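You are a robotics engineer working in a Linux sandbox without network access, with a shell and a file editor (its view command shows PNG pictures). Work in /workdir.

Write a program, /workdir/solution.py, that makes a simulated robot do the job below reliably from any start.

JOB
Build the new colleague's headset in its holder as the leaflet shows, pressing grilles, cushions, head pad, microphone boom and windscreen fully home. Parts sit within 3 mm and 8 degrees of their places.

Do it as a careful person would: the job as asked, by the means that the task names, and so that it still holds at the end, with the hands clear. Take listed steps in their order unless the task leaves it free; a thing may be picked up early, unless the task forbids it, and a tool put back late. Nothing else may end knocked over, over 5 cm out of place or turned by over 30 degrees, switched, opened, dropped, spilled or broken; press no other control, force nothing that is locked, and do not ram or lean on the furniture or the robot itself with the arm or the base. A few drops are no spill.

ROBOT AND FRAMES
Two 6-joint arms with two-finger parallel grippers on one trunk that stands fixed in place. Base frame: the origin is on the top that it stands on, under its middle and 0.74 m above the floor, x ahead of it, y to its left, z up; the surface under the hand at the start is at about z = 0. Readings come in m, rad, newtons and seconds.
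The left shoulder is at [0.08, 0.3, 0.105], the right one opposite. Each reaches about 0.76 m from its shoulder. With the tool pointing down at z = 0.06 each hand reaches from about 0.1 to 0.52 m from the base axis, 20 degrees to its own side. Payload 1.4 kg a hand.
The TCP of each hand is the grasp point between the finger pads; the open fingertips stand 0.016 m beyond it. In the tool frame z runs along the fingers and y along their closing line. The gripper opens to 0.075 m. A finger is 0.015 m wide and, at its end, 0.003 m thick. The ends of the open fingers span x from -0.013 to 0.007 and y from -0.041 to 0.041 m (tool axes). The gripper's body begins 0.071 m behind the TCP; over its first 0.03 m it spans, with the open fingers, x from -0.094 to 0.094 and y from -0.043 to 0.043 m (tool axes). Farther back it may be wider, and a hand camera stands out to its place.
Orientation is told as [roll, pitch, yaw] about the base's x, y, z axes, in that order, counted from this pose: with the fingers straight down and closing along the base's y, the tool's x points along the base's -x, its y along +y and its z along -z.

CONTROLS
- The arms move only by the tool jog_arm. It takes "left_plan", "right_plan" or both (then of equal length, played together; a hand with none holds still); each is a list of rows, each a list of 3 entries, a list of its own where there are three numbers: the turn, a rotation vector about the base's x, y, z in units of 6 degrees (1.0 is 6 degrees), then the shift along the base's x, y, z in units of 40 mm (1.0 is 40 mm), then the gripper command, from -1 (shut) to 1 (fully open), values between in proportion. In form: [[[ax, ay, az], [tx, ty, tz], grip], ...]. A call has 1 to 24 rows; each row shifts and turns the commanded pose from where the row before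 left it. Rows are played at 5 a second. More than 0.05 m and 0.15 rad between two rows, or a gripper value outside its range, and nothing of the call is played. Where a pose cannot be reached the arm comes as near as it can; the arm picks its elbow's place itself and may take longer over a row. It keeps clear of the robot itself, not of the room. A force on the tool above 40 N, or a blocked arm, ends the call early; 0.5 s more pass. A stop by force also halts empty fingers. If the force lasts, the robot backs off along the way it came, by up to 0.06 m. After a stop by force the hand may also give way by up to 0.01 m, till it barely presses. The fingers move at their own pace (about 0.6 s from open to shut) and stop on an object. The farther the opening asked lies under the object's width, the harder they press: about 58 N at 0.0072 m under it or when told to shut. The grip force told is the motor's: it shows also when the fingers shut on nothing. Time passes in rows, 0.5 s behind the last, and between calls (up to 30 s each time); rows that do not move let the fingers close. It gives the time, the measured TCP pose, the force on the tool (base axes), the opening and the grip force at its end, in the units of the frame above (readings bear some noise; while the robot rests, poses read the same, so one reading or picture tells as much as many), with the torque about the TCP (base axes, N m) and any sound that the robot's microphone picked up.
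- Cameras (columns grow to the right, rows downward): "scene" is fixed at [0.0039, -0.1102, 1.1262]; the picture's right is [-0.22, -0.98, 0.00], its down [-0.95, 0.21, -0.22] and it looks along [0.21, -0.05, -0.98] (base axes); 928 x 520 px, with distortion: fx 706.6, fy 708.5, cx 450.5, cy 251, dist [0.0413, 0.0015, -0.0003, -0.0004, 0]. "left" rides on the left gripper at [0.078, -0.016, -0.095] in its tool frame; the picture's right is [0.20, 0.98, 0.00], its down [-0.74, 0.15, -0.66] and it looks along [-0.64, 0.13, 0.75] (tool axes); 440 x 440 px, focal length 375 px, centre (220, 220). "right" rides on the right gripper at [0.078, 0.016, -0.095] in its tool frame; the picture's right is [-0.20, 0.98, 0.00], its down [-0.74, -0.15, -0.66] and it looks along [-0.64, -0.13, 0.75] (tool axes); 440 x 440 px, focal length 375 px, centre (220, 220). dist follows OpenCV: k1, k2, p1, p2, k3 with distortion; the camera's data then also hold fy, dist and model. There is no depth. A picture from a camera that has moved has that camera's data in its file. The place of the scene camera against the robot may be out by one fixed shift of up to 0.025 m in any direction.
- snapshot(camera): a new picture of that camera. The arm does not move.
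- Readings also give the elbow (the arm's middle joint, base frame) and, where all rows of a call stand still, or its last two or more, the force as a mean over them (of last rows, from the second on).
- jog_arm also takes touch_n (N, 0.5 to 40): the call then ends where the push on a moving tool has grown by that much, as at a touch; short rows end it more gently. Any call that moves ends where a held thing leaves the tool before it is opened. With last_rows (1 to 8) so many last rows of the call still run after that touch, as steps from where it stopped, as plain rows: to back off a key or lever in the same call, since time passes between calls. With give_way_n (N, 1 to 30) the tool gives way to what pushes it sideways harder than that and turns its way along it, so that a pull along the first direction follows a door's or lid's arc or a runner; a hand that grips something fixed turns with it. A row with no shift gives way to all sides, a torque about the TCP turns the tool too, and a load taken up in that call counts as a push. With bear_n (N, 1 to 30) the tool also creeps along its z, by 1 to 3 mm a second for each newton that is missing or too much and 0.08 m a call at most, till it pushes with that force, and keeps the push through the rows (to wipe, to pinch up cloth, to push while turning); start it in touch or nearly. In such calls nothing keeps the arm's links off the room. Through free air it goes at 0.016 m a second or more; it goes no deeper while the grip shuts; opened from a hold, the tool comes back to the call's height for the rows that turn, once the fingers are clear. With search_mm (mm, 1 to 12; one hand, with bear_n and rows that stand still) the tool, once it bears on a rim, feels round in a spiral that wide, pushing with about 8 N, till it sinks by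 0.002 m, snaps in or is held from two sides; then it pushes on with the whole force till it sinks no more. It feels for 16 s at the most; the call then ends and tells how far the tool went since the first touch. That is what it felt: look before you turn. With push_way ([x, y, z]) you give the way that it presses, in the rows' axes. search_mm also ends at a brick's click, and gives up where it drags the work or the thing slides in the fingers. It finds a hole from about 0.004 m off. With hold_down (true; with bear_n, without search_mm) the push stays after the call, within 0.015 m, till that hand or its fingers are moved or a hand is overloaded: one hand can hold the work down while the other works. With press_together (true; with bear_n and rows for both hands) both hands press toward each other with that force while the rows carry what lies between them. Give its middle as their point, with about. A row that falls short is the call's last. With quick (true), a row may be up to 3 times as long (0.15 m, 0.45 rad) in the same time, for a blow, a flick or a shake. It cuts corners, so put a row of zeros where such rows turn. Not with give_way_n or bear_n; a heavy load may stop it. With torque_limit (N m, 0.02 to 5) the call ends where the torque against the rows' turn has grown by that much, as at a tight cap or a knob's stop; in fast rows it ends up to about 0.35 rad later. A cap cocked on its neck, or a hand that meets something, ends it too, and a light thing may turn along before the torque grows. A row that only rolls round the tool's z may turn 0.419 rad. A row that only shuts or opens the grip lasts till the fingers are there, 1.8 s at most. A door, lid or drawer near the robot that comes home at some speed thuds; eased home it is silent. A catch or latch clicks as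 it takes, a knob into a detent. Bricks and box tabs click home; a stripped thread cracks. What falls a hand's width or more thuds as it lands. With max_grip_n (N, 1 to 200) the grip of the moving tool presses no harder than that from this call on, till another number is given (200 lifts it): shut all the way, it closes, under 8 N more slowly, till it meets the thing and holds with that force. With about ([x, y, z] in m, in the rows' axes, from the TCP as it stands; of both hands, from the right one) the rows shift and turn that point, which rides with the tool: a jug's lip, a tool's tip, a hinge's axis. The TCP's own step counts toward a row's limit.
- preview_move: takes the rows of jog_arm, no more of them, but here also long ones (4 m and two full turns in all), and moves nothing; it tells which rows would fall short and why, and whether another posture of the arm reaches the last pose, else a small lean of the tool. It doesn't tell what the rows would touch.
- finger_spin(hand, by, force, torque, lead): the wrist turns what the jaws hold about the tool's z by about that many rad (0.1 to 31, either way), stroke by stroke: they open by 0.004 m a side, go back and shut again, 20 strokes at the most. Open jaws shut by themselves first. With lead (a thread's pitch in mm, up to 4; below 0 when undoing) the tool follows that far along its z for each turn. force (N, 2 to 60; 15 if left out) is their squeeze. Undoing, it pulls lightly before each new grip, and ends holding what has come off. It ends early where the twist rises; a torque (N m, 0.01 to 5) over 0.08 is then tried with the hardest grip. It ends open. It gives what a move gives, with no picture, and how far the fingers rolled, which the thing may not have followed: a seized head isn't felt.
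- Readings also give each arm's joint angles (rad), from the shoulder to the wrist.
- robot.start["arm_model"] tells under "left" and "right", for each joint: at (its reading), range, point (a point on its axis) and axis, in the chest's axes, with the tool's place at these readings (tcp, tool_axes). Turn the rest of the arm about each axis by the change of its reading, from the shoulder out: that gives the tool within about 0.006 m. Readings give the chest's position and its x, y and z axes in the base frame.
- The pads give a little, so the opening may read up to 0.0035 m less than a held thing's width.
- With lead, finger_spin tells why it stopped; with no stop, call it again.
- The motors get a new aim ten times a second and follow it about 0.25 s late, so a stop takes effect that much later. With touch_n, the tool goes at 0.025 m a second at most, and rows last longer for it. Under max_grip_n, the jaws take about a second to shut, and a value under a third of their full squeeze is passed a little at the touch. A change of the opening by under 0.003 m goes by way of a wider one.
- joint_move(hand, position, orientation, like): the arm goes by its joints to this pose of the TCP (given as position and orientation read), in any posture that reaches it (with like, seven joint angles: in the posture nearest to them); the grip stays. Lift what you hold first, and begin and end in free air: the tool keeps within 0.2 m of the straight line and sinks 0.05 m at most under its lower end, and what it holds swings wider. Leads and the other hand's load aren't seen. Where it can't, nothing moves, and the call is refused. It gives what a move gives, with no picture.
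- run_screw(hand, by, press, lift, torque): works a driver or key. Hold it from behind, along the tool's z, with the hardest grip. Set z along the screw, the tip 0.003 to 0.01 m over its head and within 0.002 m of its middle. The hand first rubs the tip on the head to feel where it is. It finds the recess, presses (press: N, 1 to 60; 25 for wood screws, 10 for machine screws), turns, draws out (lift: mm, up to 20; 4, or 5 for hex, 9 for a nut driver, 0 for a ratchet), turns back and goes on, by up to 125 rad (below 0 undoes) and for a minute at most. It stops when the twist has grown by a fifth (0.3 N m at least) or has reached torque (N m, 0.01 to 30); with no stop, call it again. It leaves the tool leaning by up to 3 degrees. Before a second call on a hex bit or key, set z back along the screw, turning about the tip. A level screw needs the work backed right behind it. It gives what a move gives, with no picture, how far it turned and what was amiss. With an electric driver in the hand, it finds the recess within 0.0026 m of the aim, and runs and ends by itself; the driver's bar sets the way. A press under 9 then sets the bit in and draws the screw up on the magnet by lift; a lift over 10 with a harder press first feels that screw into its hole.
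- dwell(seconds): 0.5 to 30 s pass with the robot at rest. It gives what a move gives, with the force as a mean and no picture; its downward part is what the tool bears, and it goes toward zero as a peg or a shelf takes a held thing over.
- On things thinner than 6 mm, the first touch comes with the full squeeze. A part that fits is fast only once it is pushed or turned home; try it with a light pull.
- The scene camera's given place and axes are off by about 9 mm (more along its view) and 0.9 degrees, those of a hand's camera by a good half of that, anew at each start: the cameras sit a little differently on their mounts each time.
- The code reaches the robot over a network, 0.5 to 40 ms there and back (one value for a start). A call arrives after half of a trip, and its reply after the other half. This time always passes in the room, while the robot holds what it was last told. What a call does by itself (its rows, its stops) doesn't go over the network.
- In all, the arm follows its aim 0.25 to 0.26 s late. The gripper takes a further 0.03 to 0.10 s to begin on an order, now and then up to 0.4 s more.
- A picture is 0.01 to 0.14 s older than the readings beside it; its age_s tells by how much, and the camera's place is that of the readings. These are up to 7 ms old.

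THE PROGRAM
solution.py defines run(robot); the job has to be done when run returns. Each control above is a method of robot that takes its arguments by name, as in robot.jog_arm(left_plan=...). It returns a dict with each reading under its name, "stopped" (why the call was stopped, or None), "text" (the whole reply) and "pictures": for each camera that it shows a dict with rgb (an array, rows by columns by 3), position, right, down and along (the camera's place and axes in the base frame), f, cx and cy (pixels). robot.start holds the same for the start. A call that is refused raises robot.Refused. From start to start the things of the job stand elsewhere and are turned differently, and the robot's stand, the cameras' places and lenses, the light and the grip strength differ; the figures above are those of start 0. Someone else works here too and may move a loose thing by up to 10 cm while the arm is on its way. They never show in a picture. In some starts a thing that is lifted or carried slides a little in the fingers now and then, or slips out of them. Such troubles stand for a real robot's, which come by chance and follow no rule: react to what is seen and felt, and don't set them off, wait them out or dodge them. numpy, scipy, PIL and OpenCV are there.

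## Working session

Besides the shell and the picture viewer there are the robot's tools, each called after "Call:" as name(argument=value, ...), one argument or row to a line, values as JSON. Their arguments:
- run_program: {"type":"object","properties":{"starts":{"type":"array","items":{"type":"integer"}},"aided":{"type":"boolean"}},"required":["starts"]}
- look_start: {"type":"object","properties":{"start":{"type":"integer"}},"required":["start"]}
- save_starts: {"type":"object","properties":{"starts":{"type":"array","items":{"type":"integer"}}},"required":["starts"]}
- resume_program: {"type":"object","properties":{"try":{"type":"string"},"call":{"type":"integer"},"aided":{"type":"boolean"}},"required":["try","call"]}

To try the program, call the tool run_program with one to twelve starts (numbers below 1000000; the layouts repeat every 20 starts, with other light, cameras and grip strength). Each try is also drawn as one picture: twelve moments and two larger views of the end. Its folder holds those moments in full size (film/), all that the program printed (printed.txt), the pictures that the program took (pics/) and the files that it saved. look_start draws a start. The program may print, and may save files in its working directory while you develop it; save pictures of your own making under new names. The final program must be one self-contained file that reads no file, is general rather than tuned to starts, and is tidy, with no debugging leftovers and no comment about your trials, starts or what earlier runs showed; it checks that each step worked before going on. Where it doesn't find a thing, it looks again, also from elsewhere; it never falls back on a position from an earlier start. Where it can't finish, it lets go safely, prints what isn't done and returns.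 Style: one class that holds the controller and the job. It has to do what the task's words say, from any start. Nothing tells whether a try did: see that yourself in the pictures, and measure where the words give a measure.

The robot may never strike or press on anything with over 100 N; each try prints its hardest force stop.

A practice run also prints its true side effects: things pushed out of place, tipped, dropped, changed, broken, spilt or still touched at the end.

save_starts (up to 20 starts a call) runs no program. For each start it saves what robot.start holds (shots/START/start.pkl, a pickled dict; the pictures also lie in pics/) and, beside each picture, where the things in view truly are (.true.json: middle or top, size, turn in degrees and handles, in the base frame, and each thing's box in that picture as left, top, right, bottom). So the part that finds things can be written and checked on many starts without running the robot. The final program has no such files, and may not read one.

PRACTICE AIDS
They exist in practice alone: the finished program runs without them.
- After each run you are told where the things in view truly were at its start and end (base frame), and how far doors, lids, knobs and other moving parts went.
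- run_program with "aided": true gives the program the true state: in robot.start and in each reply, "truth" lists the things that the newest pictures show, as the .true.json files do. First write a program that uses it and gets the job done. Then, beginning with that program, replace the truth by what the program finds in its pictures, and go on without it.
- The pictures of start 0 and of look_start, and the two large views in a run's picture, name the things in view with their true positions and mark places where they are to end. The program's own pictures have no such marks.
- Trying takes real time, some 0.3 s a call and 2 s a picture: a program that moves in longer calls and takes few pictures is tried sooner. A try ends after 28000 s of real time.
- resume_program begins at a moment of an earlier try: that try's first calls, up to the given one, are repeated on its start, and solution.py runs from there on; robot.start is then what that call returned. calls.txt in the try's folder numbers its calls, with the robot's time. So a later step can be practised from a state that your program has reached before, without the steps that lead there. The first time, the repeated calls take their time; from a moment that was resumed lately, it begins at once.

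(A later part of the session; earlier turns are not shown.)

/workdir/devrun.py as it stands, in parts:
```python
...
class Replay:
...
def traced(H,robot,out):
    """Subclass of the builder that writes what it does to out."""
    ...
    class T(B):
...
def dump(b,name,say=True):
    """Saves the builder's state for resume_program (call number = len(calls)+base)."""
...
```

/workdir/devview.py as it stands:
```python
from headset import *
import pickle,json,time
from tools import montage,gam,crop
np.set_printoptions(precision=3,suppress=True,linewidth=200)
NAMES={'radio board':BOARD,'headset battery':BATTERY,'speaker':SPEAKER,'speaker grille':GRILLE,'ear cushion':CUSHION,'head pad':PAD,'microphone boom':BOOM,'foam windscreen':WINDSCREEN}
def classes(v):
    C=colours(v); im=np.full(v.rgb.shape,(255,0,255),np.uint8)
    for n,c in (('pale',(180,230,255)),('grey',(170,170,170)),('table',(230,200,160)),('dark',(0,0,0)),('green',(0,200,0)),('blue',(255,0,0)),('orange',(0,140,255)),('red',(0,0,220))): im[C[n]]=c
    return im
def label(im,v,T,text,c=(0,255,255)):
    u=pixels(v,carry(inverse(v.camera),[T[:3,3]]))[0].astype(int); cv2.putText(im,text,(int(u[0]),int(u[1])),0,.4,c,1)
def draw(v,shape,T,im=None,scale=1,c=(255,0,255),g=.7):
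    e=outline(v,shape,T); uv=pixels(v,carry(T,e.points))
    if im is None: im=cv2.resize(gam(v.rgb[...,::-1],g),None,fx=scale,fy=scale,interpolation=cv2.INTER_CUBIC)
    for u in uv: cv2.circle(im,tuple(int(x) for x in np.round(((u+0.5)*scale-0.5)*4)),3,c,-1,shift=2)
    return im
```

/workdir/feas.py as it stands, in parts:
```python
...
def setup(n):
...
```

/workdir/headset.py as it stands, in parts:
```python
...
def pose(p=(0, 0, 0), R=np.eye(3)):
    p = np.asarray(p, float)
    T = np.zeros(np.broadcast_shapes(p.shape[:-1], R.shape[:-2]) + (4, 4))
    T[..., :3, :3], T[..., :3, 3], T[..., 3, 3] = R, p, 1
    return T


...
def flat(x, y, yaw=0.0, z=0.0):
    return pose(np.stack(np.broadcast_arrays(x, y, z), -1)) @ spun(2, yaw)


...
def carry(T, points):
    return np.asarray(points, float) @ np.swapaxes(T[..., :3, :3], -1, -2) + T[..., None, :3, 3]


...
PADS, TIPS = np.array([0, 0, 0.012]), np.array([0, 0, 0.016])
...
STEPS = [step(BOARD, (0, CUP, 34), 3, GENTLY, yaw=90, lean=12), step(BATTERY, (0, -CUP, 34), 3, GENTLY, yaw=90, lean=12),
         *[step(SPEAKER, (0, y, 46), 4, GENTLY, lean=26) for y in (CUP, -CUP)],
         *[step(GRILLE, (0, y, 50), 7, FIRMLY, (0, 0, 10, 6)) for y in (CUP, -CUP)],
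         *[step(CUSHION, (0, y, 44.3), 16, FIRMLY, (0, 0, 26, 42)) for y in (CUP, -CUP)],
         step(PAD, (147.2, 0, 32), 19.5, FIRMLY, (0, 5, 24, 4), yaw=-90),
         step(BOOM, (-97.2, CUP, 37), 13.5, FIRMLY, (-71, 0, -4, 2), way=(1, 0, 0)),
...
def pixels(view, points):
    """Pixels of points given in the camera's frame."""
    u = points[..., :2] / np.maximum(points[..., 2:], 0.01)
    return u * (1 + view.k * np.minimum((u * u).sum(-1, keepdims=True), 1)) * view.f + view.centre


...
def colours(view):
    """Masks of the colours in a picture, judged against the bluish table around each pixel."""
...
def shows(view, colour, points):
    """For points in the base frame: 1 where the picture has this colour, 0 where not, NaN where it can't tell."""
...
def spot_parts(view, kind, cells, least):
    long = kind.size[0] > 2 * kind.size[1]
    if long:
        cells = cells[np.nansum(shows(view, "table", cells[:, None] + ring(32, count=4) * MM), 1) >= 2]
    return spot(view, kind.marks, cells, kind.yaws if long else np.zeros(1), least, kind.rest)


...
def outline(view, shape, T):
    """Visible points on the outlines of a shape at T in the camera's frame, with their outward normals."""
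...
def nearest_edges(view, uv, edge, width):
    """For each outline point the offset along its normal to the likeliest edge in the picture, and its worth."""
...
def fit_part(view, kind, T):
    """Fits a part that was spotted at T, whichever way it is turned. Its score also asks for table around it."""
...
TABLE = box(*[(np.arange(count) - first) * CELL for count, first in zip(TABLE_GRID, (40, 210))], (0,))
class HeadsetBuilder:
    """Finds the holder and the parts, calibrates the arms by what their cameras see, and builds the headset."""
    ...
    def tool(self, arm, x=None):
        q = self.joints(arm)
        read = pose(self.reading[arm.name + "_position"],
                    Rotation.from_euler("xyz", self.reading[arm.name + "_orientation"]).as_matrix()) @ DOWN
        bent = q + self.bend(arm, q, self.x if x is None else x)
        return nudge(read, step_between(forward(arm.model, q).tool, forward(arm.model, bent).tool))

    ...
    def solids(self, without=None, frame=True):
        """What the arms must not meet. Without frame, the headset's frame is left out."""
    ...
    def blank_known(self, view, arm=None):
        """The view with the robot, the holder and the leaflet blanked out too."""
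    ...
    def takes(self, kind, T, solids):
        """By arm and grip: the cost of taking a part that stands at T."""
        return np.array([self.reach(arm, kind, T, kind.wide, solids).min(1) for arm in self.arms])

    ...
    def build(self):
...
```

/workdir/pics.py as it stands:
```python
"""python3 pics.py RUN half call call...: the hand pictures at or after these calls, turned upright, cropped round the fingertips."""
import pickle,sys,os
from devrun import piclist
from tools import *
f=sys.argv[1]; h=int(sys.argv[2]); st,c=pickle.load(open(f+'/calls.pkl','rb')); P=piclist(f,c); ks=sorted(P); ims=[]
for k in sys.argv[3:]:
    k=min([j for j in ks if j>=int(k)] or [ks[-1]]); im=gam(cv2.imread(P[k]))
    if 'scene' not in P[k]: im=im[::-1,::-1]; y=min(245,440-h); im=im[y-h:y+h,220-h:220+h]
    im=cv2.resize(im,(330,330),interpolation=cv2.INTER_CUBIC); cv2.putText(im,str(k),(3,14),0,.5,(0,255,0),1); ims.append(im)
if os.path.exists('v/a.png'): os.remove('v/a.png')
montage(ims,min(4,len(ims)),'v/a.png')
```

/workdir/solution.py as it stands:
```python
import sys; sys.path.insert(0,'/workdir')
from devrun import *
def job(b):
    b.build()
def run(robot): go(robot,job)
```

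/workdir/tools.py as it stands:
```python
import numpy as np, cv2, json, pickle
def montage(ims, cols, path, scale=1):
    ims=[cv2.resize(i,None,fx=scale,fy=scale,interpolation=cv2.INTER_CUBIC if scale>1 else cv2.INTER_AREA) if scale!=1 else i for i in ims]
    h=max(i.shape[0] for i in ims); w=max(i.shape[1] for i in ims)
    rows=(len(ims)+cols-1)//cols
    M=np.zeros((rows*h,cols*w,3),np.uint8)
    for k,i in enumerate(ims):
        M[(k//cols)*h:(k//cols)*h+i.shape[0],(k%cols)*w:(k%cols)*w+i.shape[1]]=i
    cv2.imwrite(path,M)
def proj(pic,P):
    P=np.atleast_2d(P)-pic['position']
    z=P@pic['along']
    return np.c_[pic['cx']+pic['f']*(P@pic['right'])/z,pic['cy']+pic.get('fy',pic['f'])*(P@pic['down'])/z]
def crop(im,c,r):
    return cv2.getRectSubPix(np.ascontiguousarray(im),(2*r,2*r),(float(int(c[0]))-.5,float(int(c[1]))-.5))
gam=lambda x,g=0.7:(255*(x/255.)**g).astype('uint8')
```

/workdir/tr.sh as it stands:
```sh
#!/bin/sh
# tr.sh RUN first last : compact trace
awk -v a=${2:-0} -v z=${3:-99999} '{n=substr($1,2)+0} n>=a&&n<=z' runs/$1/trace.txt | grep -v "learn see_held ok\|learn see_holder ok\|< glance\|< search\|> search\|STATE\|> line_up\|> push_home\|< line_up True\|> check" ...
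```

View /workdir/v/a.png

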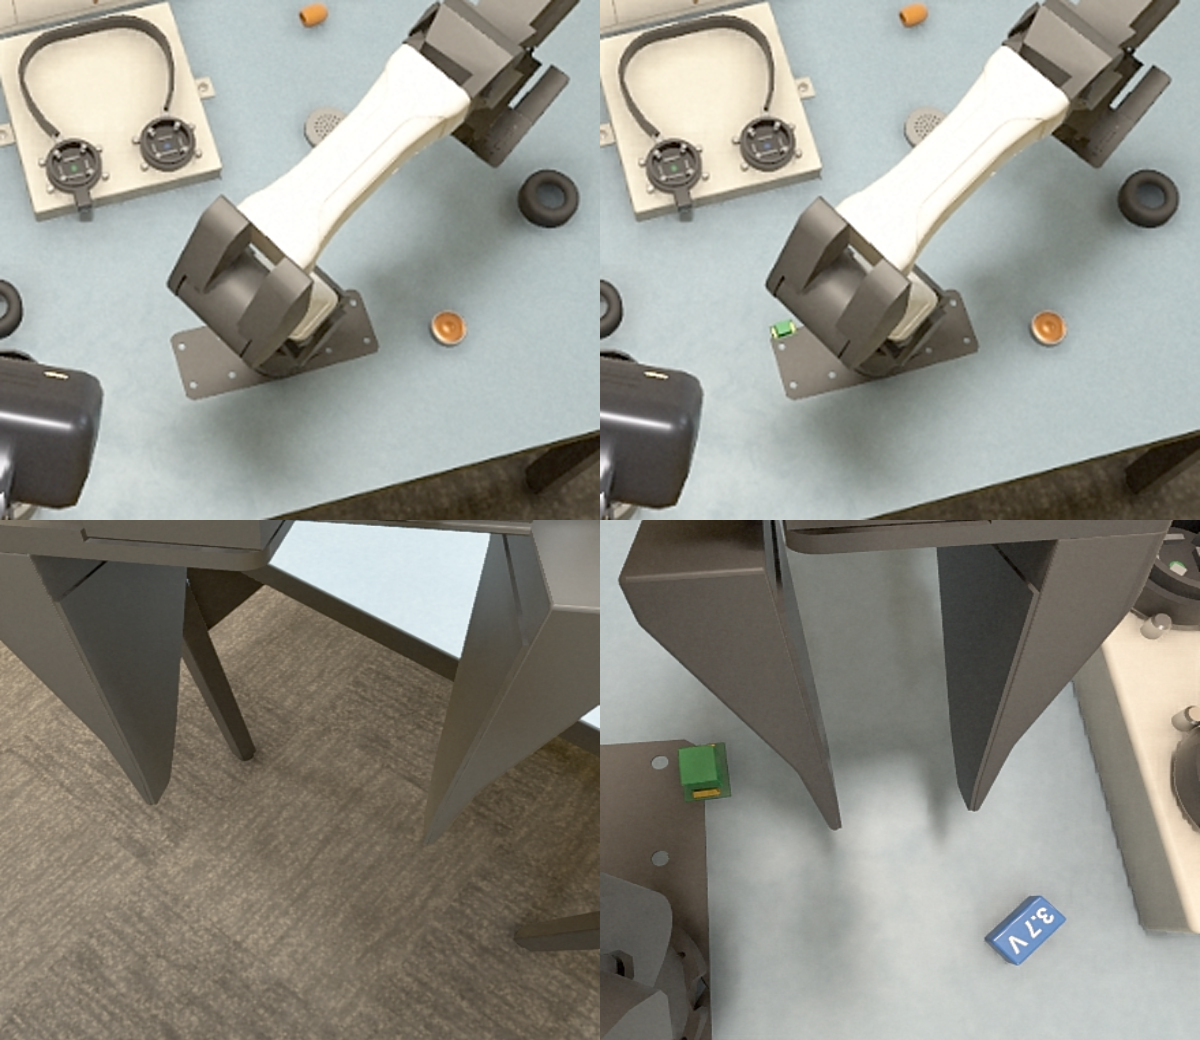

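```bash
cd /workdir && ./tr.sh 031_start25 0 700 | grep -v "press\|work\|learn see_part ok" | head -70; echo ======; ./tr.sh 031_start29 0 900 | grep -v "press\|work\|learn see_part ok" | tail -50
```

```text
[3] > calibrate left
[5] learn see_fingers ok sup 0.75 n 214 surp 6 [ 1. 3.3 -11. -0.3 -5.6 -2.3]
[5] learn see_holder NO sup 0.10 n 1128 surp 1 [ 5.5 1. -0.7 -25.1 28.2 2.6]
[5] learn see_holder WIDE 0.07 sup 0.72 n 1129 surp 5 [ 22.1 3.2 1. -33.2 -1.3 68. ]
[7] learn see_fingers ok sup 0.53 n 228 surp 0 [ 0.1 -0. -0. -0.3 -3.5 0.6]
[10] learn see_fingers WIDE 0.74 sup 0.74 n 248 surp 0 [ 0. 0. -0. 0.5 -0.7 0.2]
[12] learn see_fingers WIDE 0.69 sup 0.69 n 214 surp 0 [-0. 0. 0.1 0.5 -0.1 -0.3]
[12] < calibrate True
[12] > carry_out radio board
glance [12]
[14] > drag radio board
[30] < drag None
glance [30]
[32] > drag radio board
[48] < drag None
glance [48]
[50] > drag radio board
[67] < drag None
glance [67]
[69] > drag radio board
[85] < drag None
glance [85]
[87] > drag radio board
[103] < drag None
glance [103]
[105] > drag radio board
[112] PLAY CUT stopped in row 4 (left hand): the force on the tool passed its limit at 40 N (the readings are from after the stop); the commanded pose
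[121] < drag None
glance [121]
[123] > drag radio board
[139] < drag None
glance [139]
[141] > drag radio board
[157] < drag None
glance [157]
[159] > drag radio board
[175] < drag None
glance [175]
[177] > drag radio board
[193] < drag None
glance [193]
[195] > drag radio board
[211] < drag None
glance [211]
[213] > drag radio board
[230] < drag None
glance [230]
[232] > drag radio board
[248] < drag None
glance [248]
[250] > drag radio board
[266] < drag None
glance [266]
[268] > drag radio board
[284] < drag None
glance [284]
[286] > drag radio board
[302] < drag None
glance [302]
[304] > drag radio board
[321] < drag None
glance [321]
[323] > drag radio board
[339] < drag None
glance [339]
[341] > drag radio board
[358] < drag None
glance [358]
[360] > pick left radio board
[366] learn see_part WIDE 0.44 sup 0.55 n 88 surp 0 [-0.2 -1.2 -0.1 7. 5.7 3.7]
======
[235] > drag battery
[244] < drag None
glance [244]
[246] > drag battery
[256] < drag None
glance [256] [258]
[260] > drag battery
[262] < drag None
glance [262] [264]
[266] > drag battery
[268] < drag None
glance [268] [270] [273] [279]
[283] > drag battery
[285] < drag None
glance [285] [287]
[289] > drag battery
[291] < drag None
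glance [291] [293]
[295] > drag battery
[297] < drag None
glance [297] [299] [302] [308]
[312] > drag battery
[314] < drag None
glance [314] [316]
[318] > drag battery
[320] < drag None
glance [320] [322] [326] [332]
[336] > drag battery
[338] < drag None
glance [338] [340]
[342] > drag battery
[344] < drag None
glance [344] [346]
[348] > drag battery
[350] < drag None
glance [350] [352]
[354] > drag battery
[356] < drag None
glance [356] [358]
[360] > drag battery
[362] < drag None
glance [362] [364]
[366] > drag battery
[368] < drag None
glance [368] [370]
[372] > drag battery
[374] < drag None
glance [374] [376]
[378] > drag battery
[380] < drag None
```

```bash
cd /workdir && cat calls.py; python calls.py 031_start25 14 48 | cut -c1-170; rm -f v/a.png; python pics.py runs/031_start25 120 16 34 52 71 89 107 125 143 200 250 300 345
```

```text
import pickle,numpy as np,sys
st,c=pickle.load(open('runs/%s/calls.pkl'%sys.argv[1],'rb'))
for i in range(int(sys.argv[2])-1,int(sys.argv[3])):
    n,k,r=c[i]
    if n!='jog_arm': continue
    h='right' if 'right_plan' in k else 'left'; rows=k[h+'_plan']
    print(i+1,h[0],len(rows),'cmd %.1f'%((rows[0][2]+1)*37.5),r['t'],r[h+'_position'],r[h+'_orientation'],'w',r[h+'_gripper_width'],r[h+'_gripper_force'],r[h+'_ft_force'],r.get('heard',''))
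15 l 21 cmd 0.0 43.4 [0.7536, 0.391, 0.064] [0.892, 0.049, -1.557] w 0.0 38.9 [-3.0, 0.8, 0.0] 
18 l 3 cmd 0.0 45.1 [0.757, 0.3866, 0.0472] [0.895, 0.047, -1.552] w 0.0 38.4 [-0.5, 0.4, 0.8] 
19 l 5 cmd 0.0 46.6 [0.7582, 0.3863, 0.0328] [0.899, 0.044, -1.553] w 0.0 38.6 [2.4, 0.8, 3.5] 
20 l 13 cmd 0.0 49.7 [0.7417, 0.384, 0.0334] [0.899, 0.044, -1.555] w 0.0 38.0 [2.3, -0.3, 4.4] 
21 l 11 cmd 0.0 52.5 [0.7211, 0.3859, 0.0233] [0.888, 0.044, -1.562] w 0.0 38.2 [3.3, -1.0, 1.6] 
22 l 10 cmd 0.0 55.0 [0.7034, 0.3853, 0.0231] [0.88, 0.042, -1.559] w 0.0 38.6 [5.1, -0.1, 2.3] 
23 l 9 cmd 0.0 57.3 [0.6854, 0.3839, 0.0228] [0.88, 0.04, -1.557] w 0.0 38.7 [3.0, -0.2, 1.9] 
24 l 8 cmd 0.0 59.4 [0.6664, 0.3848, 0.0225] [0.871, 0.046, -1.56] w 0.0 38.7 [3.9, -0.7, 2.2] 
25 l 8 cmd 0.0 61.5 [0.6494, 0.3854, 0.0223] [0.875, 0.044, -1.557] w 0.0 38.2 [2.7, -0.7, 0.9] 
26 l 7 cmd 0.0 63.5 [0.631, 0.3847, 0.0222] [0.871, 0.046, -1.557] w 0.0 38.3 [3.0, -0.3, 1.4] 
27 l 7 cmd 0.0 65.4 [0.6123, 0.3842, 0.022] [0.869, 0.033, -1.564] w 0.0 39.3 [3.5, -0.4, 1.8] 
28 l 7 cmd 0.0 67.3 [0.5952, 0.3832, 0.0215] [0.865, 0.035, -1.562] w 0.0 38.5 [2.5, -0.3, 0.9] 
29 l 3 cmd 0.0 68.4 [0.5958, 0.3823, 0.0221] [0.869, 0.037, -1.565] w 0.0 38.8 [-0.2, 0.1, -0.8] 
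30 l 5 cmd 0.0 69.9 [0.5962, 0.3879, 0.061] [0.881, 0.054, -1.555] w 0.0 38.5 [-0.5, -0.7, -0.9] 
31 l 21 cmd 75.0 74.7 [0.5587, 0.3851, 0.0679] [0.07, -0.381, -0.032] w 0.0749 0.0 [-1.8, -0.3, -0.5] 
33 l 24 cmd 0.0 80.7 [0.747, 0.3856, 0.0568] [-0.883, -0.047, 1.841] w 0.0 37.2 [0.5, -0.5, 0.8] 
34 l 1 cmd 0.0 81.4 [0.7469, 0.3856, 0.0565] [-0.883, -0.047, 1.841] w 0.0 37.2 [0.4, 0.1, 0.9] 
37 l 3 cmd 0.0 83.0 [0.7569, 0.3887, 0.0462] [-0.902, -0.044, 1.85] w 0.0 37.2 [-3.7, -0.2, -0.2] 
38 l 6 cmd 0.0 84.7 [0.7578, 0.3887, 0.0291] [-0.904, -0.049, 1.852] w 0.0 36.7 [-1.7, 0.2, 3.2] 
39 l 14 cmd 0.0 88.0 [0.7343, 0.3852, 0.0194] [-0.869, -0.052, 1.85] w 0.0 37.4 [-0.4, -0.2, 4.6] 
40 l 11 cmd 0.0 90.7 [0.7179, 0.3789, 0.0195] [-0.885, -0.054, 1.856] w 0.0 37.0 [3.3, 1.8, 1.8] 
41 l 10 cmd 0.0 93.3 [0.6937, 0.374, 0.0186] [-0.858, -0.049, 1.855] w 0.0 37.0 [3.6, 1.7, 2.4] 
42 l 9 cmd 0.0 95.6 [0.6783, 0.3705, 0.019] [-0.885, -0.054, 1.862] w 0.0 37.5 [2.5, 1.1, 0.9] 
43 l 9 cmd 0.0 97.9 [0.658, 0.3648, 0.0186] [-0.873, -0.058, 1.854] w 0.0 38.2 [3.1, 0.4, 1.4] 
44 l 8 cmd 0.0 100.0 [0.6386, 0.3591, 0.0189] [-0.871, -0.056, 1.854] w 0.0 37.4 [2.2, 1.5, 1.9] 
45 l 8 cmd 0.0 102.2 [0.6193, 0.3523, 0.0184] [-0.869, -0.051, 1.852] w 0.0 37.4 [2.6, 1.3, 1.2] 
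46 l 8 cmd 0.0 104.3 [0.5991, 0.347, 0.0183] [-0.865, -0.05, 1.849] w 0.0 37.3 [1.8, 1.3, 1.3] 
47 l 3 cmd 0.0 105.4 [0.5994, 0.3478, 0.0191] [-0.869, -0.051, 1.852] w 0.0 37.4 [-0.6, -0.1, -0.5] 
48 l 5 cmd 0.0 106.9 [0.6039, 0.3468, 0.0595] [-0.897, -0.045, 1.848] w 0.0 37.6 [0.1, -0.1, 0.2] 
```

View /workdir/v/a.png

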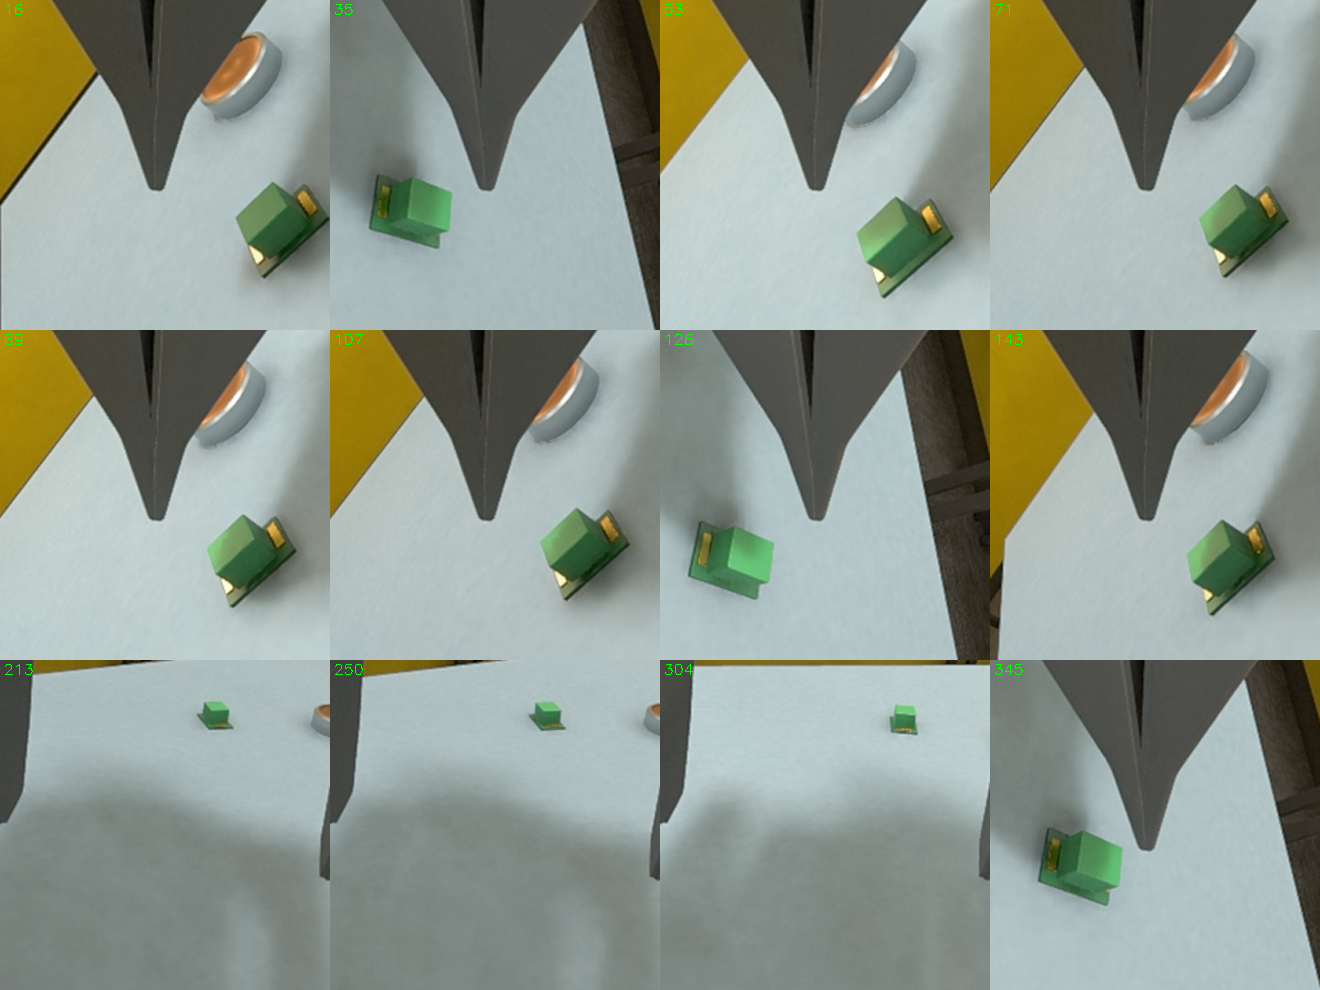

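```bash
cd /workdir && ./tr.sh 031_start29 60 262 | grep -v "press\|work\|learn see_part ok" | tail -32; rm -f v/a.png; python pics.py runs/031_start29 220 237 248 258 262 264 268 285 380
```

```text
[63] < check True
[63] < mount True
[63] < carry_out None
[63] > carry_out battery
glance [63]
[63] > calibrate right
[67] learn see_fingers WIDE 0.34 sup 0.80 n 216 surp 2 [-0.3 5.1 1.8 3.4 0.2 -2.6]
[67] learn see_holder WIDE 0.27 sup 0.68 n 795 surp 3 [-8. -3. -6.7 16.6 9.1 7.8]
[69] learn see_fingers WIDE 0.68 sup 0.68 n 203 surp 0 [ 0.1 0. 0.1 0.4 -0.2 -0.7]
[69] learn see_holder WIDE 0.29 sup 0.61 n 833 surp 3 [ 2.4 4.1 -0.2 -9.9 -1. 9.6]
[72] learn see_fingers WIDE 0.80 sup 0.80 n 230 surp 0 [-0. -0. -0. 0.3 -0.5 -0.6]
[74] learn see_fingers ok sup 0.81 n 218 surp 0 [-0. -0. 0. 0.6 -0.1 -0.1]
[74] < calibrate True
glance [76] [79] [81] [85] [88] [91] [93] [96] [99] [102] [105] [108] [110] [113] [116] [119] [122] [125] [128] [130] [135] [140] [144] [147] [149] [152] [155] [158] [162] [166] [169] [172] [176] [178] [182] [186] [190] [194] [196] [199]
[202] > drag battery
[204] < drag None
glance [204]
[207] > drag battery
[216] < drag None
glance [216] [218]
[222] > drag battery
[231] < drag None
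glance [231]
[235] > drag battery
[244] < drag None
glance [244]
[246] > drag battery
[256] < drag None
glance [256] [258]
[260] > drag battery
[262] < drag None
glance [262]
```

View /workdir/v/a.png

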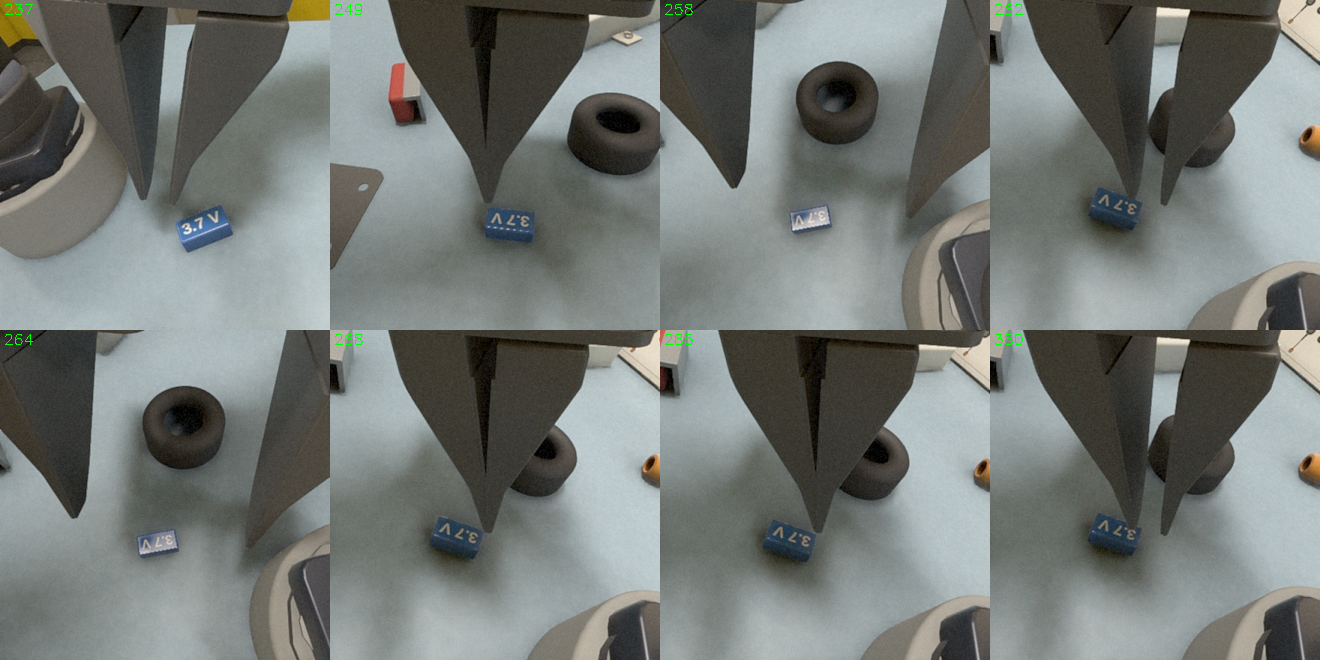

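```bash
cd /workdir && cat feas.py collect.py; cat > reachmap.py <<'E'
import sys; from feas import *
import headset as H, numpy as np
b=setup(int(sys.argv[1])); b=b[0] if isinstance(b,tuple) else b
kind=getattr(H,sys.argv[2]); b.loose=[]; S=b.solids()
print(np.degrees(b.arms[0].model.limits).round().tolist())
for x in np.arange(0.36,-0.09,-0.03):
    row=''
    for y in np.arange(0.51,-0.52,-0.03):
        ok=np.array([np.isfinite(b.takes(kind,H.flat(x,y,a,kind.rest),S)).any(1) for a in np.radians([0] if kind.round else [0,45,90,135])])
        n=ok.any(1).sum(); row+=(' .' if n==0 else ' #' if n==len(ok) else ' %d'%n)
    print('%5.2f'%x,row)
E
python reachmap.py 9 BATTERY
```

```text
from devview import *
import glob
def setup(n):
    st=pickle.load(open(f'shots/{n}/start.pkl','rb')); b=HeadsetBuilder(Record(start=st))
    tr={}; L=None
    for c in ('scene','left','right'):
        j=json.load(open(f'shots/{n}/pics/000_{c}.true.json')); j=j if isinstance(j,list) else j.get('things',j)
        for t in j: tr[(t['name'],tuple(t['centre']))]=t
    for t in tr.values():
        x,y,z=t['centre']; yaw=t['yaw']*DEG
        if t['name']=='headset frame': b.holder_anchor=flat(x,y,yaw+np.pi/2)@pose((-.055,0,0))
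        elif t['name']=='leaflet': L=flat(x,y,yaw+np.pi/2)@pose((-.085,0,0))
        elif t['name'] in NAMES:
            k=NAMES[t['name']]; b.loose.append(Record(kind=k,pose=flat(x,y,yaw+np.pi/2*k.lying,k.rest),score=1,sure=True))
    if b.holder_anchor is None or L is None: print('skip',n,[k[0] for k in tr]); return
    b.leaflet=inverse(b.holder_anchor)@L
    return b
if __name__=='__main__':
  for n in range(11,20):
    b=setup(n)
    if b is None: continue
    line_=[]; loose=b.loose
    for i,s in enumerate(STEPS):
        b.mounted=STEPS[:i]; b.loose=[p for p in loose if p.kind in b.wanted()]
        on=np.array([b.reach_seat(a,s).min(1) for a in b.arms])
        pl=[b.plan(p,on) for p in loose if p.kind is s.kind]
        tk=[b.plan(p,np.zeros_like(on)).cost for p in loose if p.kind is s.kind]
        for p,t in zip([p for p in loose if p.kind is s.kind],tk):
            if i not in (3,5,7) and not np.isfinite(t): print('     ',n,s.kind.name,p.pose[:2,3],'r %.2f'%min(np.linalg.norm(p.pose[:2,3]-a.model.point[0,:2]) for a in b.arms),'yaw %.0f'%(heading(p.pose)/DEG),'gap %.3f'%(gaps(b.solids(p),p.pose[None,:3,3])[0]),'inH',(inverse(b.holder())@p.pose)[:2,3])
        if i in (3,5,7): line_.append('%.1f'%on.min()); continue
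        line_.append('%s %s%.1f:'%(s.kind.name.split()[-1][:3],'LR'[on.min(1).argmin()],on.min())+','.join('%.1f'%p.cost if np.isfinite(p.cost) else 'f' if np.isfinite(t) else 'D' for p,t in zip(pl,tk)))
    if n>10: print(n,'%3.0f'%(heading(b.holder())/DEG),' '.join(line_))
"""python3 collect.py RUN...: replays tries and stores every fit (view, shape kind, expected pose, doubt, fitted pose) in RUN/fits.pkl"""
import sys,io,os,importlib.util
from devrun import *
import headset as H
def collect(folder):
    R=Replay(folder); out=io.StringIO(); T=traced(H,R,out); items=[]
    def hook(s,view,shape,f,ok,name):
        kind=[k.name for k in H.KINDS if k.shape is shape]
        v=H.Record(**{**vars(view),'rgb':view.rgb.astype(np.uint8),'colours':None})
        items.append(dict(call=len(R.calls),name=name,kind=kind[0] if kind else None,view=v,pose=f.pose,guess=T.last['a'][2],doubt=T.last['a'][3],support=f.support,ok=ok,mounted=len(s.mounted)))
    T.hook=staticmethod(hook)
    spec=importlib.util.spec_from_file_location('sol',folder+'/solution.py'); m=importlib.util.module_from_spec(spec); spec.loader.exec_module(m)
    os.chdir('/tmp'); R.pics={k:'/workdir/'+v for k,v in R.pics.items()}; so=sys.stdout; sys.stdout=io.StringIO()
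    try: m.job(T(R))
    except (SystemExit,RuntimeError): pass
    finally: sys.stdout=so; os.chdir('/workdir')
    pickle.dump(items,open(folder+'/fits.pkl','wb')); print(folder,len(items))
for f in sys.argv[1:]: collect(f)
[[-148.0, 173.0], [-88.0, 118.0], [2.0, 175.0], [-88.0, 88.0], [2.0, 178.0], [-118.0, 118.0]]
 0.36  # # # # # # # # # . . . . . . . . . 1 # # 1 . . 1 . # # # # # # # # #
 0.33  # # # # # # # # # 2 . . . . . . . 1 # # # # 2 # # # # # # # # # # # #
 0.30  # # # # # # # # # # # 1 . . . . . # # # # # # # # # # # # # # # # # #
 0.27  # # # # # # # # # # # # 1 . . 1 # # # # # # # # # # # # # # # # # # #
 0.24  # # # # # # # # # # # # # 2 1 # # # # # # # # # # # # # # # # # # # #
 0.21  # # # # # # # # # # # # # # # # # # # # # # # # # # # # # # # # # # #
 0.18  # # # # # # 3 2 3 # # # # # # # # # # # # # # # # # 3 2 3 # # # # # #
 0.15  # # # # 3 2 . . . 2 # # # # # # # # # # # # # # # 2 . . . 2 3 # # # #
 0.12  # # # # 2 . . . . . 2 # # # # # # # # # # # # # 2 . . . . . 2 # # # #
 0.09  # # # 3 . . . . . . . 2 3 3 # # # 3 # # # 3 3 2 . . . . . . . 3 # # #
 0.06  # # # 2 . . . . . . . 2 2 3 3 1 . . . 1 3 3 2 2 . . . . . . . 2 # # #
 0.03  # # # 3 . . . . . . . 2 2 2 2 . . . . . 2 2 2 2 . . . . . . . 3 # # #
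-0.00  # # # # 2 . . . . . 1 2 2 3 2 . . . . . 2 3 2 2 1 . . . . . 2 # # # #
-0.03  # # # # 3 . . . . 1 3 # 3 3 3 . . . . . 3 3 3 3 3 1 . . . . 3 # # # #
-0.06  # # # # # 3 2 2 2 # # # # # 3 . . . . . 3 # # # # # 2 2 2 3 # # # # #
```

```bash
cd /workdir && cmp headset.py runs/031_start29/headset_used.py; cat > surveys.py <<'E'
"""python3 surveys.py RUN...: replays tries and stores the view and state of every survey in RUN/surveys.pkl"""
import sys,io,os,importlib.util,copy
from devrun import *
import headset as H
def collect(folder):
    R=Replay(folder); out=io.StringIO(); T=traced(H,R,out); items=[]
    class S(T):
        def survey(s,view,arm=None):
            it=dict(call=len(R.calls),by=sys._getframe(1).f_code.co_name,arm=arm and arm.name,view=H.Record(**{**vars(view),'rgb':view.rgb.astype(np.uint8),'colours':None}),
                    x=s.x.copy(),reading={k:v for k,v in s.reading.items() if k not in('pictures',)},holder=s.holder_anchor,leaflet=s.leaflet,mounted=len(s.mounted),
                    before=[(p.kind.name,p.pose,p.sure) for p in s.loose])
            T.survey(s,view,arm); it['after']=[(p.kind.name,p.pose,p.sure,p.score) for p in s.loose]; items.append(it)
    os.chdir('/tmp'); R.pics={k:'/workdir/'+v for k,v in R.pics.items()}; so=sys.stdout; sys.stdout=io.StringIO()
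    try: S(R).build()
    except (SystemExit,RuntimeError): pass
    finally: sys.stdout=so; os.chdir('/workdir')
    pickle.dump((R.start,items),open(folder+'/surveys.pkl','wb')); print(folder,len(items),len(R.calls),len(R.all))
for f in sys.argv[1:]: collect(f)
E
(python surveys.py runs/031_start29 runs/031_start16 runs/031_start3 runs/031_start25 & python surveys.py runs/031_start10 runs/031_start12 runs/031_start7; wait)
```

```text
runs/031_start10 61 535 535
runs/031_start12 64 375 375
runs/031_start7 8 56 56
runs/031_start29 112 382 382
runs/031_start16 90 269 269
runs/031_start3 61 578 578
runs/031_start25 45 375 375
```

```bash
cd /workdir && cat > svlib.py <<'E'
from devview import *
import headset as H
def load(run):
    return pickle.load(open(f'runs/{run}/surveys.pkl','rb'))
def builder(st,it):
    b=H.HeadsetBuilder(H.Record(start=st)); b.reading={**st,**it['reading']}; b.x[:len(it['x'])]=it['x']; b.holder_anchor=it['holder']; b.leaflet=it['leaflet']; b.mounted=H.STEPS[:it['mounted']]
    v=H.Record(**{**vars(it['view']),'rgb':it['view'].rgb.astype(np.float32)})
    return b,v,{'left':b.arms[0],'right':b.arms[1],None:None}[it['arm']]
E
cat > t.py <<'E'
from svlib import *
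import glob
for run in ['031_start29','031_start16','031_start10','031_start12','031_start3','031_start25']:
    st,items=load(run)
    for it in items:
        if it['by']!='hover': continue
        b,v,arm=builder(st,it)
        tip=(b.tool(arm)@pose(TIPS))[:3,3]
        after=[a for a in it['after'] if a[2] and np.linalg.norm(a[1][:2,3]-tip[:2])<.04]
        if after: continue
        kind=STEPS[it['mounted']].kind
        colours(v); w=b.blank_known(v,arm); seen=~np.isnan(shows(w,'table',TABLE))&(np.linalg.norm(TABLE-tip,axis=1)<.1)
        s=spot_parts(w,kind,TABLE[seen],0.02)[:1]
        print(run,it['call'],kind.name,tip[:2].round(3),[(T[:2,3].round(3),round(sc,2),(lambda f:(round(f.support,2),round(f.score,2),round(f.shown,2),f.count))(fit_part(w,kind,T))) for T,sc in s])
E
python t.py 2>&1 | sed 's/np.float64//g; s/array//g' | cut -c1-170
```

```text
031_start29 204 battery [0.03  0.078] [(([0.028, 0.096]), (1.0), ((0.19), (0.1), (1.0), 70))]
031_start29 262 battery [0.06  0.083] [(([0.06 , 0.096]), (0.89), ((0.53), (0.31), (0.97), 60))]
031_start29 268 battery [0.06  0.083] [(([0.064, 0.092]), (0.87), ((0.54), (0.32), (0.98), 63))]
031_start29 285 battery [0.06  0.085] [(([0.059, 0.093]), (0.95), ((0.53), (0.3), (0.99), 65))]
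031_start29 291 battery [0.06  0.081] [(([0.06 , 0.092]), (0.87), ((0.52), (0.33), (0.99), 63))]
031_start29 297 battery [0.059 0.083] [(([0.064, 0.096]), (0.87), ((0.56), (0.31), (0.96), 59))]
031_start29 314 battery [0.058 0.084] [(([0.058, 0.094]), (0.95), ((0.55), (0.32), (0.98), 62))]
031_start29 320 battery [0.06  0.083] [(([0.058, 0.093]), (0.73), ((0.54), (0.3), (0.95), 61))]
031_start29 338 battery [0.058 0.085] [(([0.061, 0.095]), (0.95), ((0.54), (0.3), (0.96), 60))]
031_start29 344 battery [0.059 0.084] [(([0.059, 0.095]), (0.81), ((0.57), (0.33), (0.98), 61))]
031_start29 350 battery [0.059 0.084] [(([0.06 , 0.092]), (0.89), ((0.54), (0.29), (0.93), 59))]
031_start29 356 battery [0.059 0.083] [(([0.06, 0.09]), (0.81), ((0.54), (0.32), (0.95), 59))]
031_start29 362 battery [0.061 0.082] [(([0.06 , 0.092]), (0.81), ((0.55), (0.32), (0.96), 62))]
031_start29 368 battery [0.059 0.082] [(([0.063, 0.093]), (0.87), ((0.54), (0.3), (0.95), 59))]
031_start29 374 battery [0.06  0.083] [(([0.062, 0.092]), (0.89), ((0.56), (0.33), (0.99), 63))]
031_start29 380 battery [0.058 0.082] [(([0.064, 0.096]), (0.87), ((0.52), (0.3), (0.93), 58))]
031_start16 83 radio board [ 0.165 -0.245] [(([ 0.104, -0.212]), (0.54), ((0.68), (0.34), (1.0), 79))]
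031_start12 179 battery [ 0.249 -0.34 ] [(([ 0.261, -0.331]), (0.89), ((0.42), (0.28), (1.0), 54))]
031_start12 183 battery [ 0.257 -0.336] [(([ 0.263, -0.332]), (0.83), ((0.41), (0.27), (1.0), 56))]
031_start12 187 battery [ 0.257 -0.335] [(([ 0.264, -0.33 ]), (0.92), ((0.32), (0.22), (1.0), 55))]
```

```bash
cd /workdir && sed -n 1,60p devview.py | cut -c1-220; cat >> svlib.py <<'E'
def crop_fit(v,shape,T,half=45,size=330,label=''):
    e=outline(v,shape,T); uv=pixels(v,carry(T,e.points)); c=pixels(v,carry(T,np.vstack([p.points for p in shape])).mean(0)); k=size/(2*half)
    M=np.array([[k,0,size/2-k*c[0]],[0,k,size/2-k*c[1]]]); im=cv2.warpAffine(gam(v.rgb.astype(np.uint8)[...,::-1].copy()),M,(size,size),flags=cv2.INTER_CUBIC)
    if len(uv):
        off,w=nearest_edges(v,uv,e,1.2)
        for p,o,ww in zip(uv@M[:,:2].T+M[:,2],off,w): cv2.circle(im,(int(p[0]),int(p[1])),1,(0,255,0) if ww*np.exp(-.5*(o/.8)**2)>.4 else (0,0,255),-1)
    im=im[::-1,::-1].copy(); cv2.putText(im,label,(3,14),0,.5,(0,255,255),1); return im
E
cat > t.py <<'E'
from svlib import *
ims=[]
for run,calls in [('031_start29',(204,262,268,237)),('031_start12',(179,183,187)),('031_start16',(83,))]:
    st,items=load(run)
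    for it in items:
        if it['by']!='hover' or it['call'] not in calls: continue
        b,v,arm=builder(st,it)
        tip=(b.tool(arm)@pose(TIPS))[:3,3]
        kind=STEPS[it['mounted']].kind
        colours(v); w=b.blank_known(v,arm); seen=~np.isnan(shows(w,'table',TABLE))&(np.linalg.norm(TABLE-tip,axis=1)<.1)
        T,sc=spot_parts(w,kind,TABLE[seen],0.02)[0]; f=fit_part(w,kind,T)
        ims.append(crop_fit(w,kind.shape,f.pose,label='%d %.2f %.2f'%(it['call'],f.support,f.score)))
montage(ims,4,'v/a.png')
E
rm -f v/a.png; python t.py
```

```text
from headset import *
import pickle,json,time
from tools import montage,gam,crop
np.set_printoptions(precision=3,suppress=True,linewidth=200)
NAMES={'radio board':BOARD,'headset battery':BATTERY,'speaker':SPEAKER,'speaker grille':GRILLE,'ear cushion':CUSHION,'head pad':PAD,'microphone boom':BOOM,'foam windscreen':WINDSCREEN}
def classes(v):
    C=colours(v); im=np.full(v.rgb.shape,(255,0,255),np.uint8)
    for n,c in (('pale',(180,230,255)),('grey',(170,170,170)),('table',(230,200,160)),('dark',(0,0,0)),('green',(0,200,0)),('blue',(255,0,0)),('orange',(0,140,255)),('red',(0,0,220))): im[C[n]]=c
    return im
def label(im,v,T,text,c=(0,255,255)):
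    u=pixels(v,carry(inverse(v.camera),[T[:3,3]]))[0].astype(int); cv2.putText(im,text,(int(u[0]),int(u[1])),0,.4,c,1)
def draw(v,shape,T,im=None,scale=1,c=(255,0,255),g=.7):
    e=outline(v,shape,T); uv=pixels(v,carry(T,e.points))
    if im is None: im=cv2.resize(gam(v.rgb[...,::-1],g),None,fx=scale,fy=scale,interpolation=cv2.INTER_CUBIC)
    for u in uv: cv2.circle(im,tuple(int(x) for x in np.round(((u+0.5)*scale-0.5)*4)),3,c,-1,shift=2)
    return im
```

View /workdir/v/a.png

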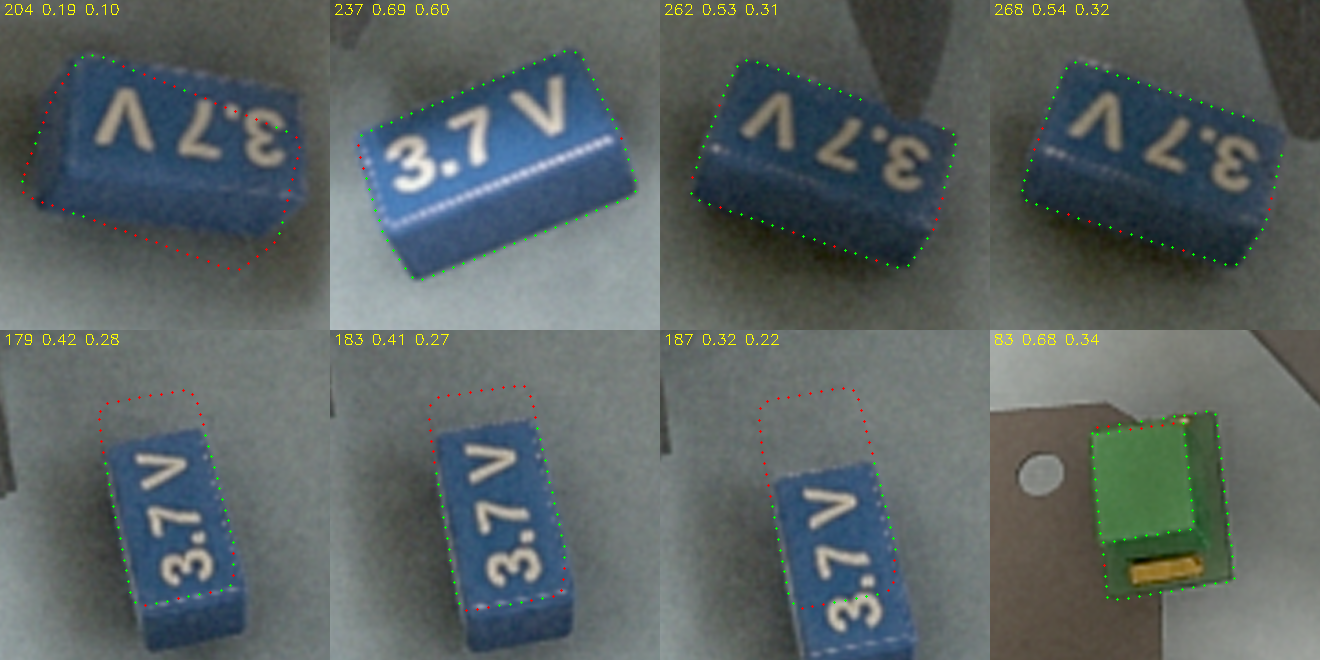

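```bash
cd /workdir && grep -H DROP runs/*/trace.txt | cut -c1-260; for r in $(grep -l DROP runs/*/trace.txt); do n=$(grep DROP $r | head -1 | sed 's/\[\([0-9]*\)\].*/\1/'); echo $r $n; ./tr.sh $(basename $(dirname $r)) $((n-6)) $((n+25)) | grep -v "work\|press\|learn" | head -14; done; ./tr.sh 031_start12 300 375 | tail -45
```

```text
runs/027_start17/trace.txt:[300]   DROP battery stopped in row 15 (right hand): the held thing left the tool; the commanded pose is now the measured one w 0.0 [ 0.345 -0.135  0.078] inH [0.014 0.016 0.078] 
runs/027_start17/trace.txt 300
[299] < mount False
[299] > put_down right
[300] DROP battery stopped in row 15 (right hand): the held thing left the tool; the commanded pose is now the measured one w 0.0 [ 0.345 -0.135 0.078
[300] > follow_drop right
[301] PLAY CUT None [('right ', 'row 4 (row 4: joint 4 at its end (1 is at the shoulder); short by 0.007 m and 0.0 rad)')]
[301] < follow_drop None
glance [301] [303] [305] [309] [314] [317] [320] [323]
[310] < pick True
[310] > mount right grille
[313] work True [ 1.4 -3.8 26.8 -17.4 5.4 -5.2] w 49.3
[315] work True [-0.6 -0.2 11.8 -7.7 3.8 -5.6] w 49.3
[317] work True [ -0.6 0.5 6.6 -14. 20.7 -5.5] w 49.3
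[319] work True [ 0.3 -1.6 6.8 -23.3 14.6 -4.4] w 49.3
[321] work True [ 1.1 -0.8 7. -22.5 17.4 -7. ] w 49.3
[323] work True [-0.1 -0. 6.7 -9.1 14.7 -0.8] w 49.3
[325] work True [ 0.1 -0.6 8.4 -9.7 6.8 -2.4] w 49.3
[326] HEARD snap
[326] press 0 F [ 1.5 -0.2 2.7]
[326] < push_home True
[327] HEARD pop
[330] < check True
[330] < mount True
[330] < carry_out None
[330] > carry_out grille
[330] > poke grille
[334] HEARD snap
[334] press 3 F [1.2 1.1 4.7]
[337] < poke None
glance [337]
[341] > pick right grille
[347] learn see_part ok sup 0.67 n 370 surp 7 [ 0.3 1.7 -2.9 4.7 3. 6.1]
[349] learn see_part ok sup 0.68 n 396 surp 3 [ 0.3 0.1 -2.2 3.7 3.1 1.7]
[355] < pick True
[355] > mount right grille
[357] work True [ 2.2 1.9 26.3 7. 0.5 -5. ] w 49.9
[359] learn see_holder WIDE 0.51 sup 0.58 n 192 surp 1 [-0.6 -0.1 -0. 0.7 7.1 -9.4]
[359] work True [ 0.1 1.3 10.5 6.2 3.2 -9.3] w 49.9
[361] work True [ -0.5 1.2 8.3 5.6 12.2 -12.5] w 49.9
[363] work True [-1.4 0.7 7.7 3.2 14.6 -8.2] w 49.9
[365] work True [ 0.5 0.7 7.9 3.8 3.8 -1.4] w 49.9
[367] work True [ 0.9 -0.3 8.5 -2.4 -0.5 -5.6] w 49.9
[368] press 0 F [1.6 0.3 8. ]
[369] work True [ 1.5 -0. 5.9 2.2 -3.7 -1. ] w 49.9
[370] press 3 F [-0.6 -1. 10.7]
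[371] work True [ 1.5 -0.4 4.4 8.1 7. 1. ] w 49.9
[372] HEARD pop
[372] press 6 F [ 0. -3. 10.7]
[373] work True [-0.2 0.2 -1. 2.1 8. -0.9] w 49.9
[373] < push_home False
[375] < mount False
[375] > put_down right
[375] > put_down right
```

```bash
cd /workdir && for r in runs/*/trace.txt; do grep -q "HEARD.*pop" $r && { echo $r; grep "HEARD\|> mount\|> poke" $r | grep -B3 -A3 pop | sed 's/  */ /g' | tr '\n' ';'; echo; }; done; grep -h HEARD runs/*/trace.txt | sed 's/.*HEARD//' | sort | uniq -c; python calls.py 031_start12 322 330 | cut -c1-170;  python calls.py 031_start12 366 375 | cut -c1-170; rm -f v/a.png; python pics.py runs/031_start12 220 325 330 333 367 369 371 373 375
```

```text
runs/031_start12/trace.txt
[267] > mount right speaker;[310] > mount right grille;[326] HEARD snap;[327] HEARD pop;[330] > poke grille;[334] HEARD snap;[355] > mount right grille;[372] HEARD pop;
      2  pop
      9  snap
      1  thud
322 r 5 cmd 0.0 607.1 [0.2829, -0.1525, 0.0735] [-0.049, -0.047, -0.197] w 0.0493 28.7 [0.5, -0.1, 1.0] 
324 r 5 cmd 0.0 608.7 [0.283, -0.1527, 0.075] [-0.047, -0.057, -0.197] w 0.0493 28.7 [-0.7, 0.3, 0.0] 
326 r 5 cmd 0.0 610.3 [0.2829, -0.152, 0.0664] [-0.044, -0.058, -0.192] w 0.0493 28.4 [1.5, -0.2, 2.7] snap
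327 r 3 cmd 0.0 611.4 [0.283, -0.1524, 0.0676] [-0.046, -0.058, -0.193] w 0.0493 28.8 [0.5, -0.9, 1.5] pop
328 r 3 cmd 59.0 612.7 [0.2832, -0.1527, 0.0675] [-0.047, -0.059, -0.194] w 0.0592 0.1 [0.4, 0.0, -0.3] 
329 r 5 cmd 59.0 614.3 [0.2832, -0.1527, 0.1085] [-0.049, -0.059, -0.192] w 0.0592 0.0 [0.5, -0.5, -0.5] 
366 r 5 cmd 0.0 673.9 [0.2813, -0.2541, 0.0745] [-0.044, -0.03, -0.433] w 0.0499 28.7 [-0.7, 0.0, 1.1] 
368 r 4 cmd 0.0 675.4 [0.282, -0.2543, 0.0718] [-0.039, -0.031, -0.43] w 0.0499 29.5 [1.6, 0.3, 8.0] 
370 r 4 cmd 0.0 676.8 [0.2817, -0.2543, 0.0701] [-0.04, -0.033, -0.428] w 0.0499 29.2 [-0.6, -1.0, 10.7] 
372 r 4 cmd 0.0 678.2 [0.2804, -0.2537, 0.0648] [-0.045, -0.033, -0.426] w 0.0499 29.2 [0.0, -3.0, 10.7] pop
374 r 3 cmd 0.0 679.7 [0.28, -0.2532, 0.0651] [-0.044, -0.03, -0.426] w 0.0499 29.4 [-1.8, -0.2, 0.6] 
375 r 5 cmd 0.0 681.2 [0.2828, -0.2535, 0.0851] [-0.043, -0.044, -0.424] w 0.0499 29.3 [1.2, 0.1, -0.4] 
```

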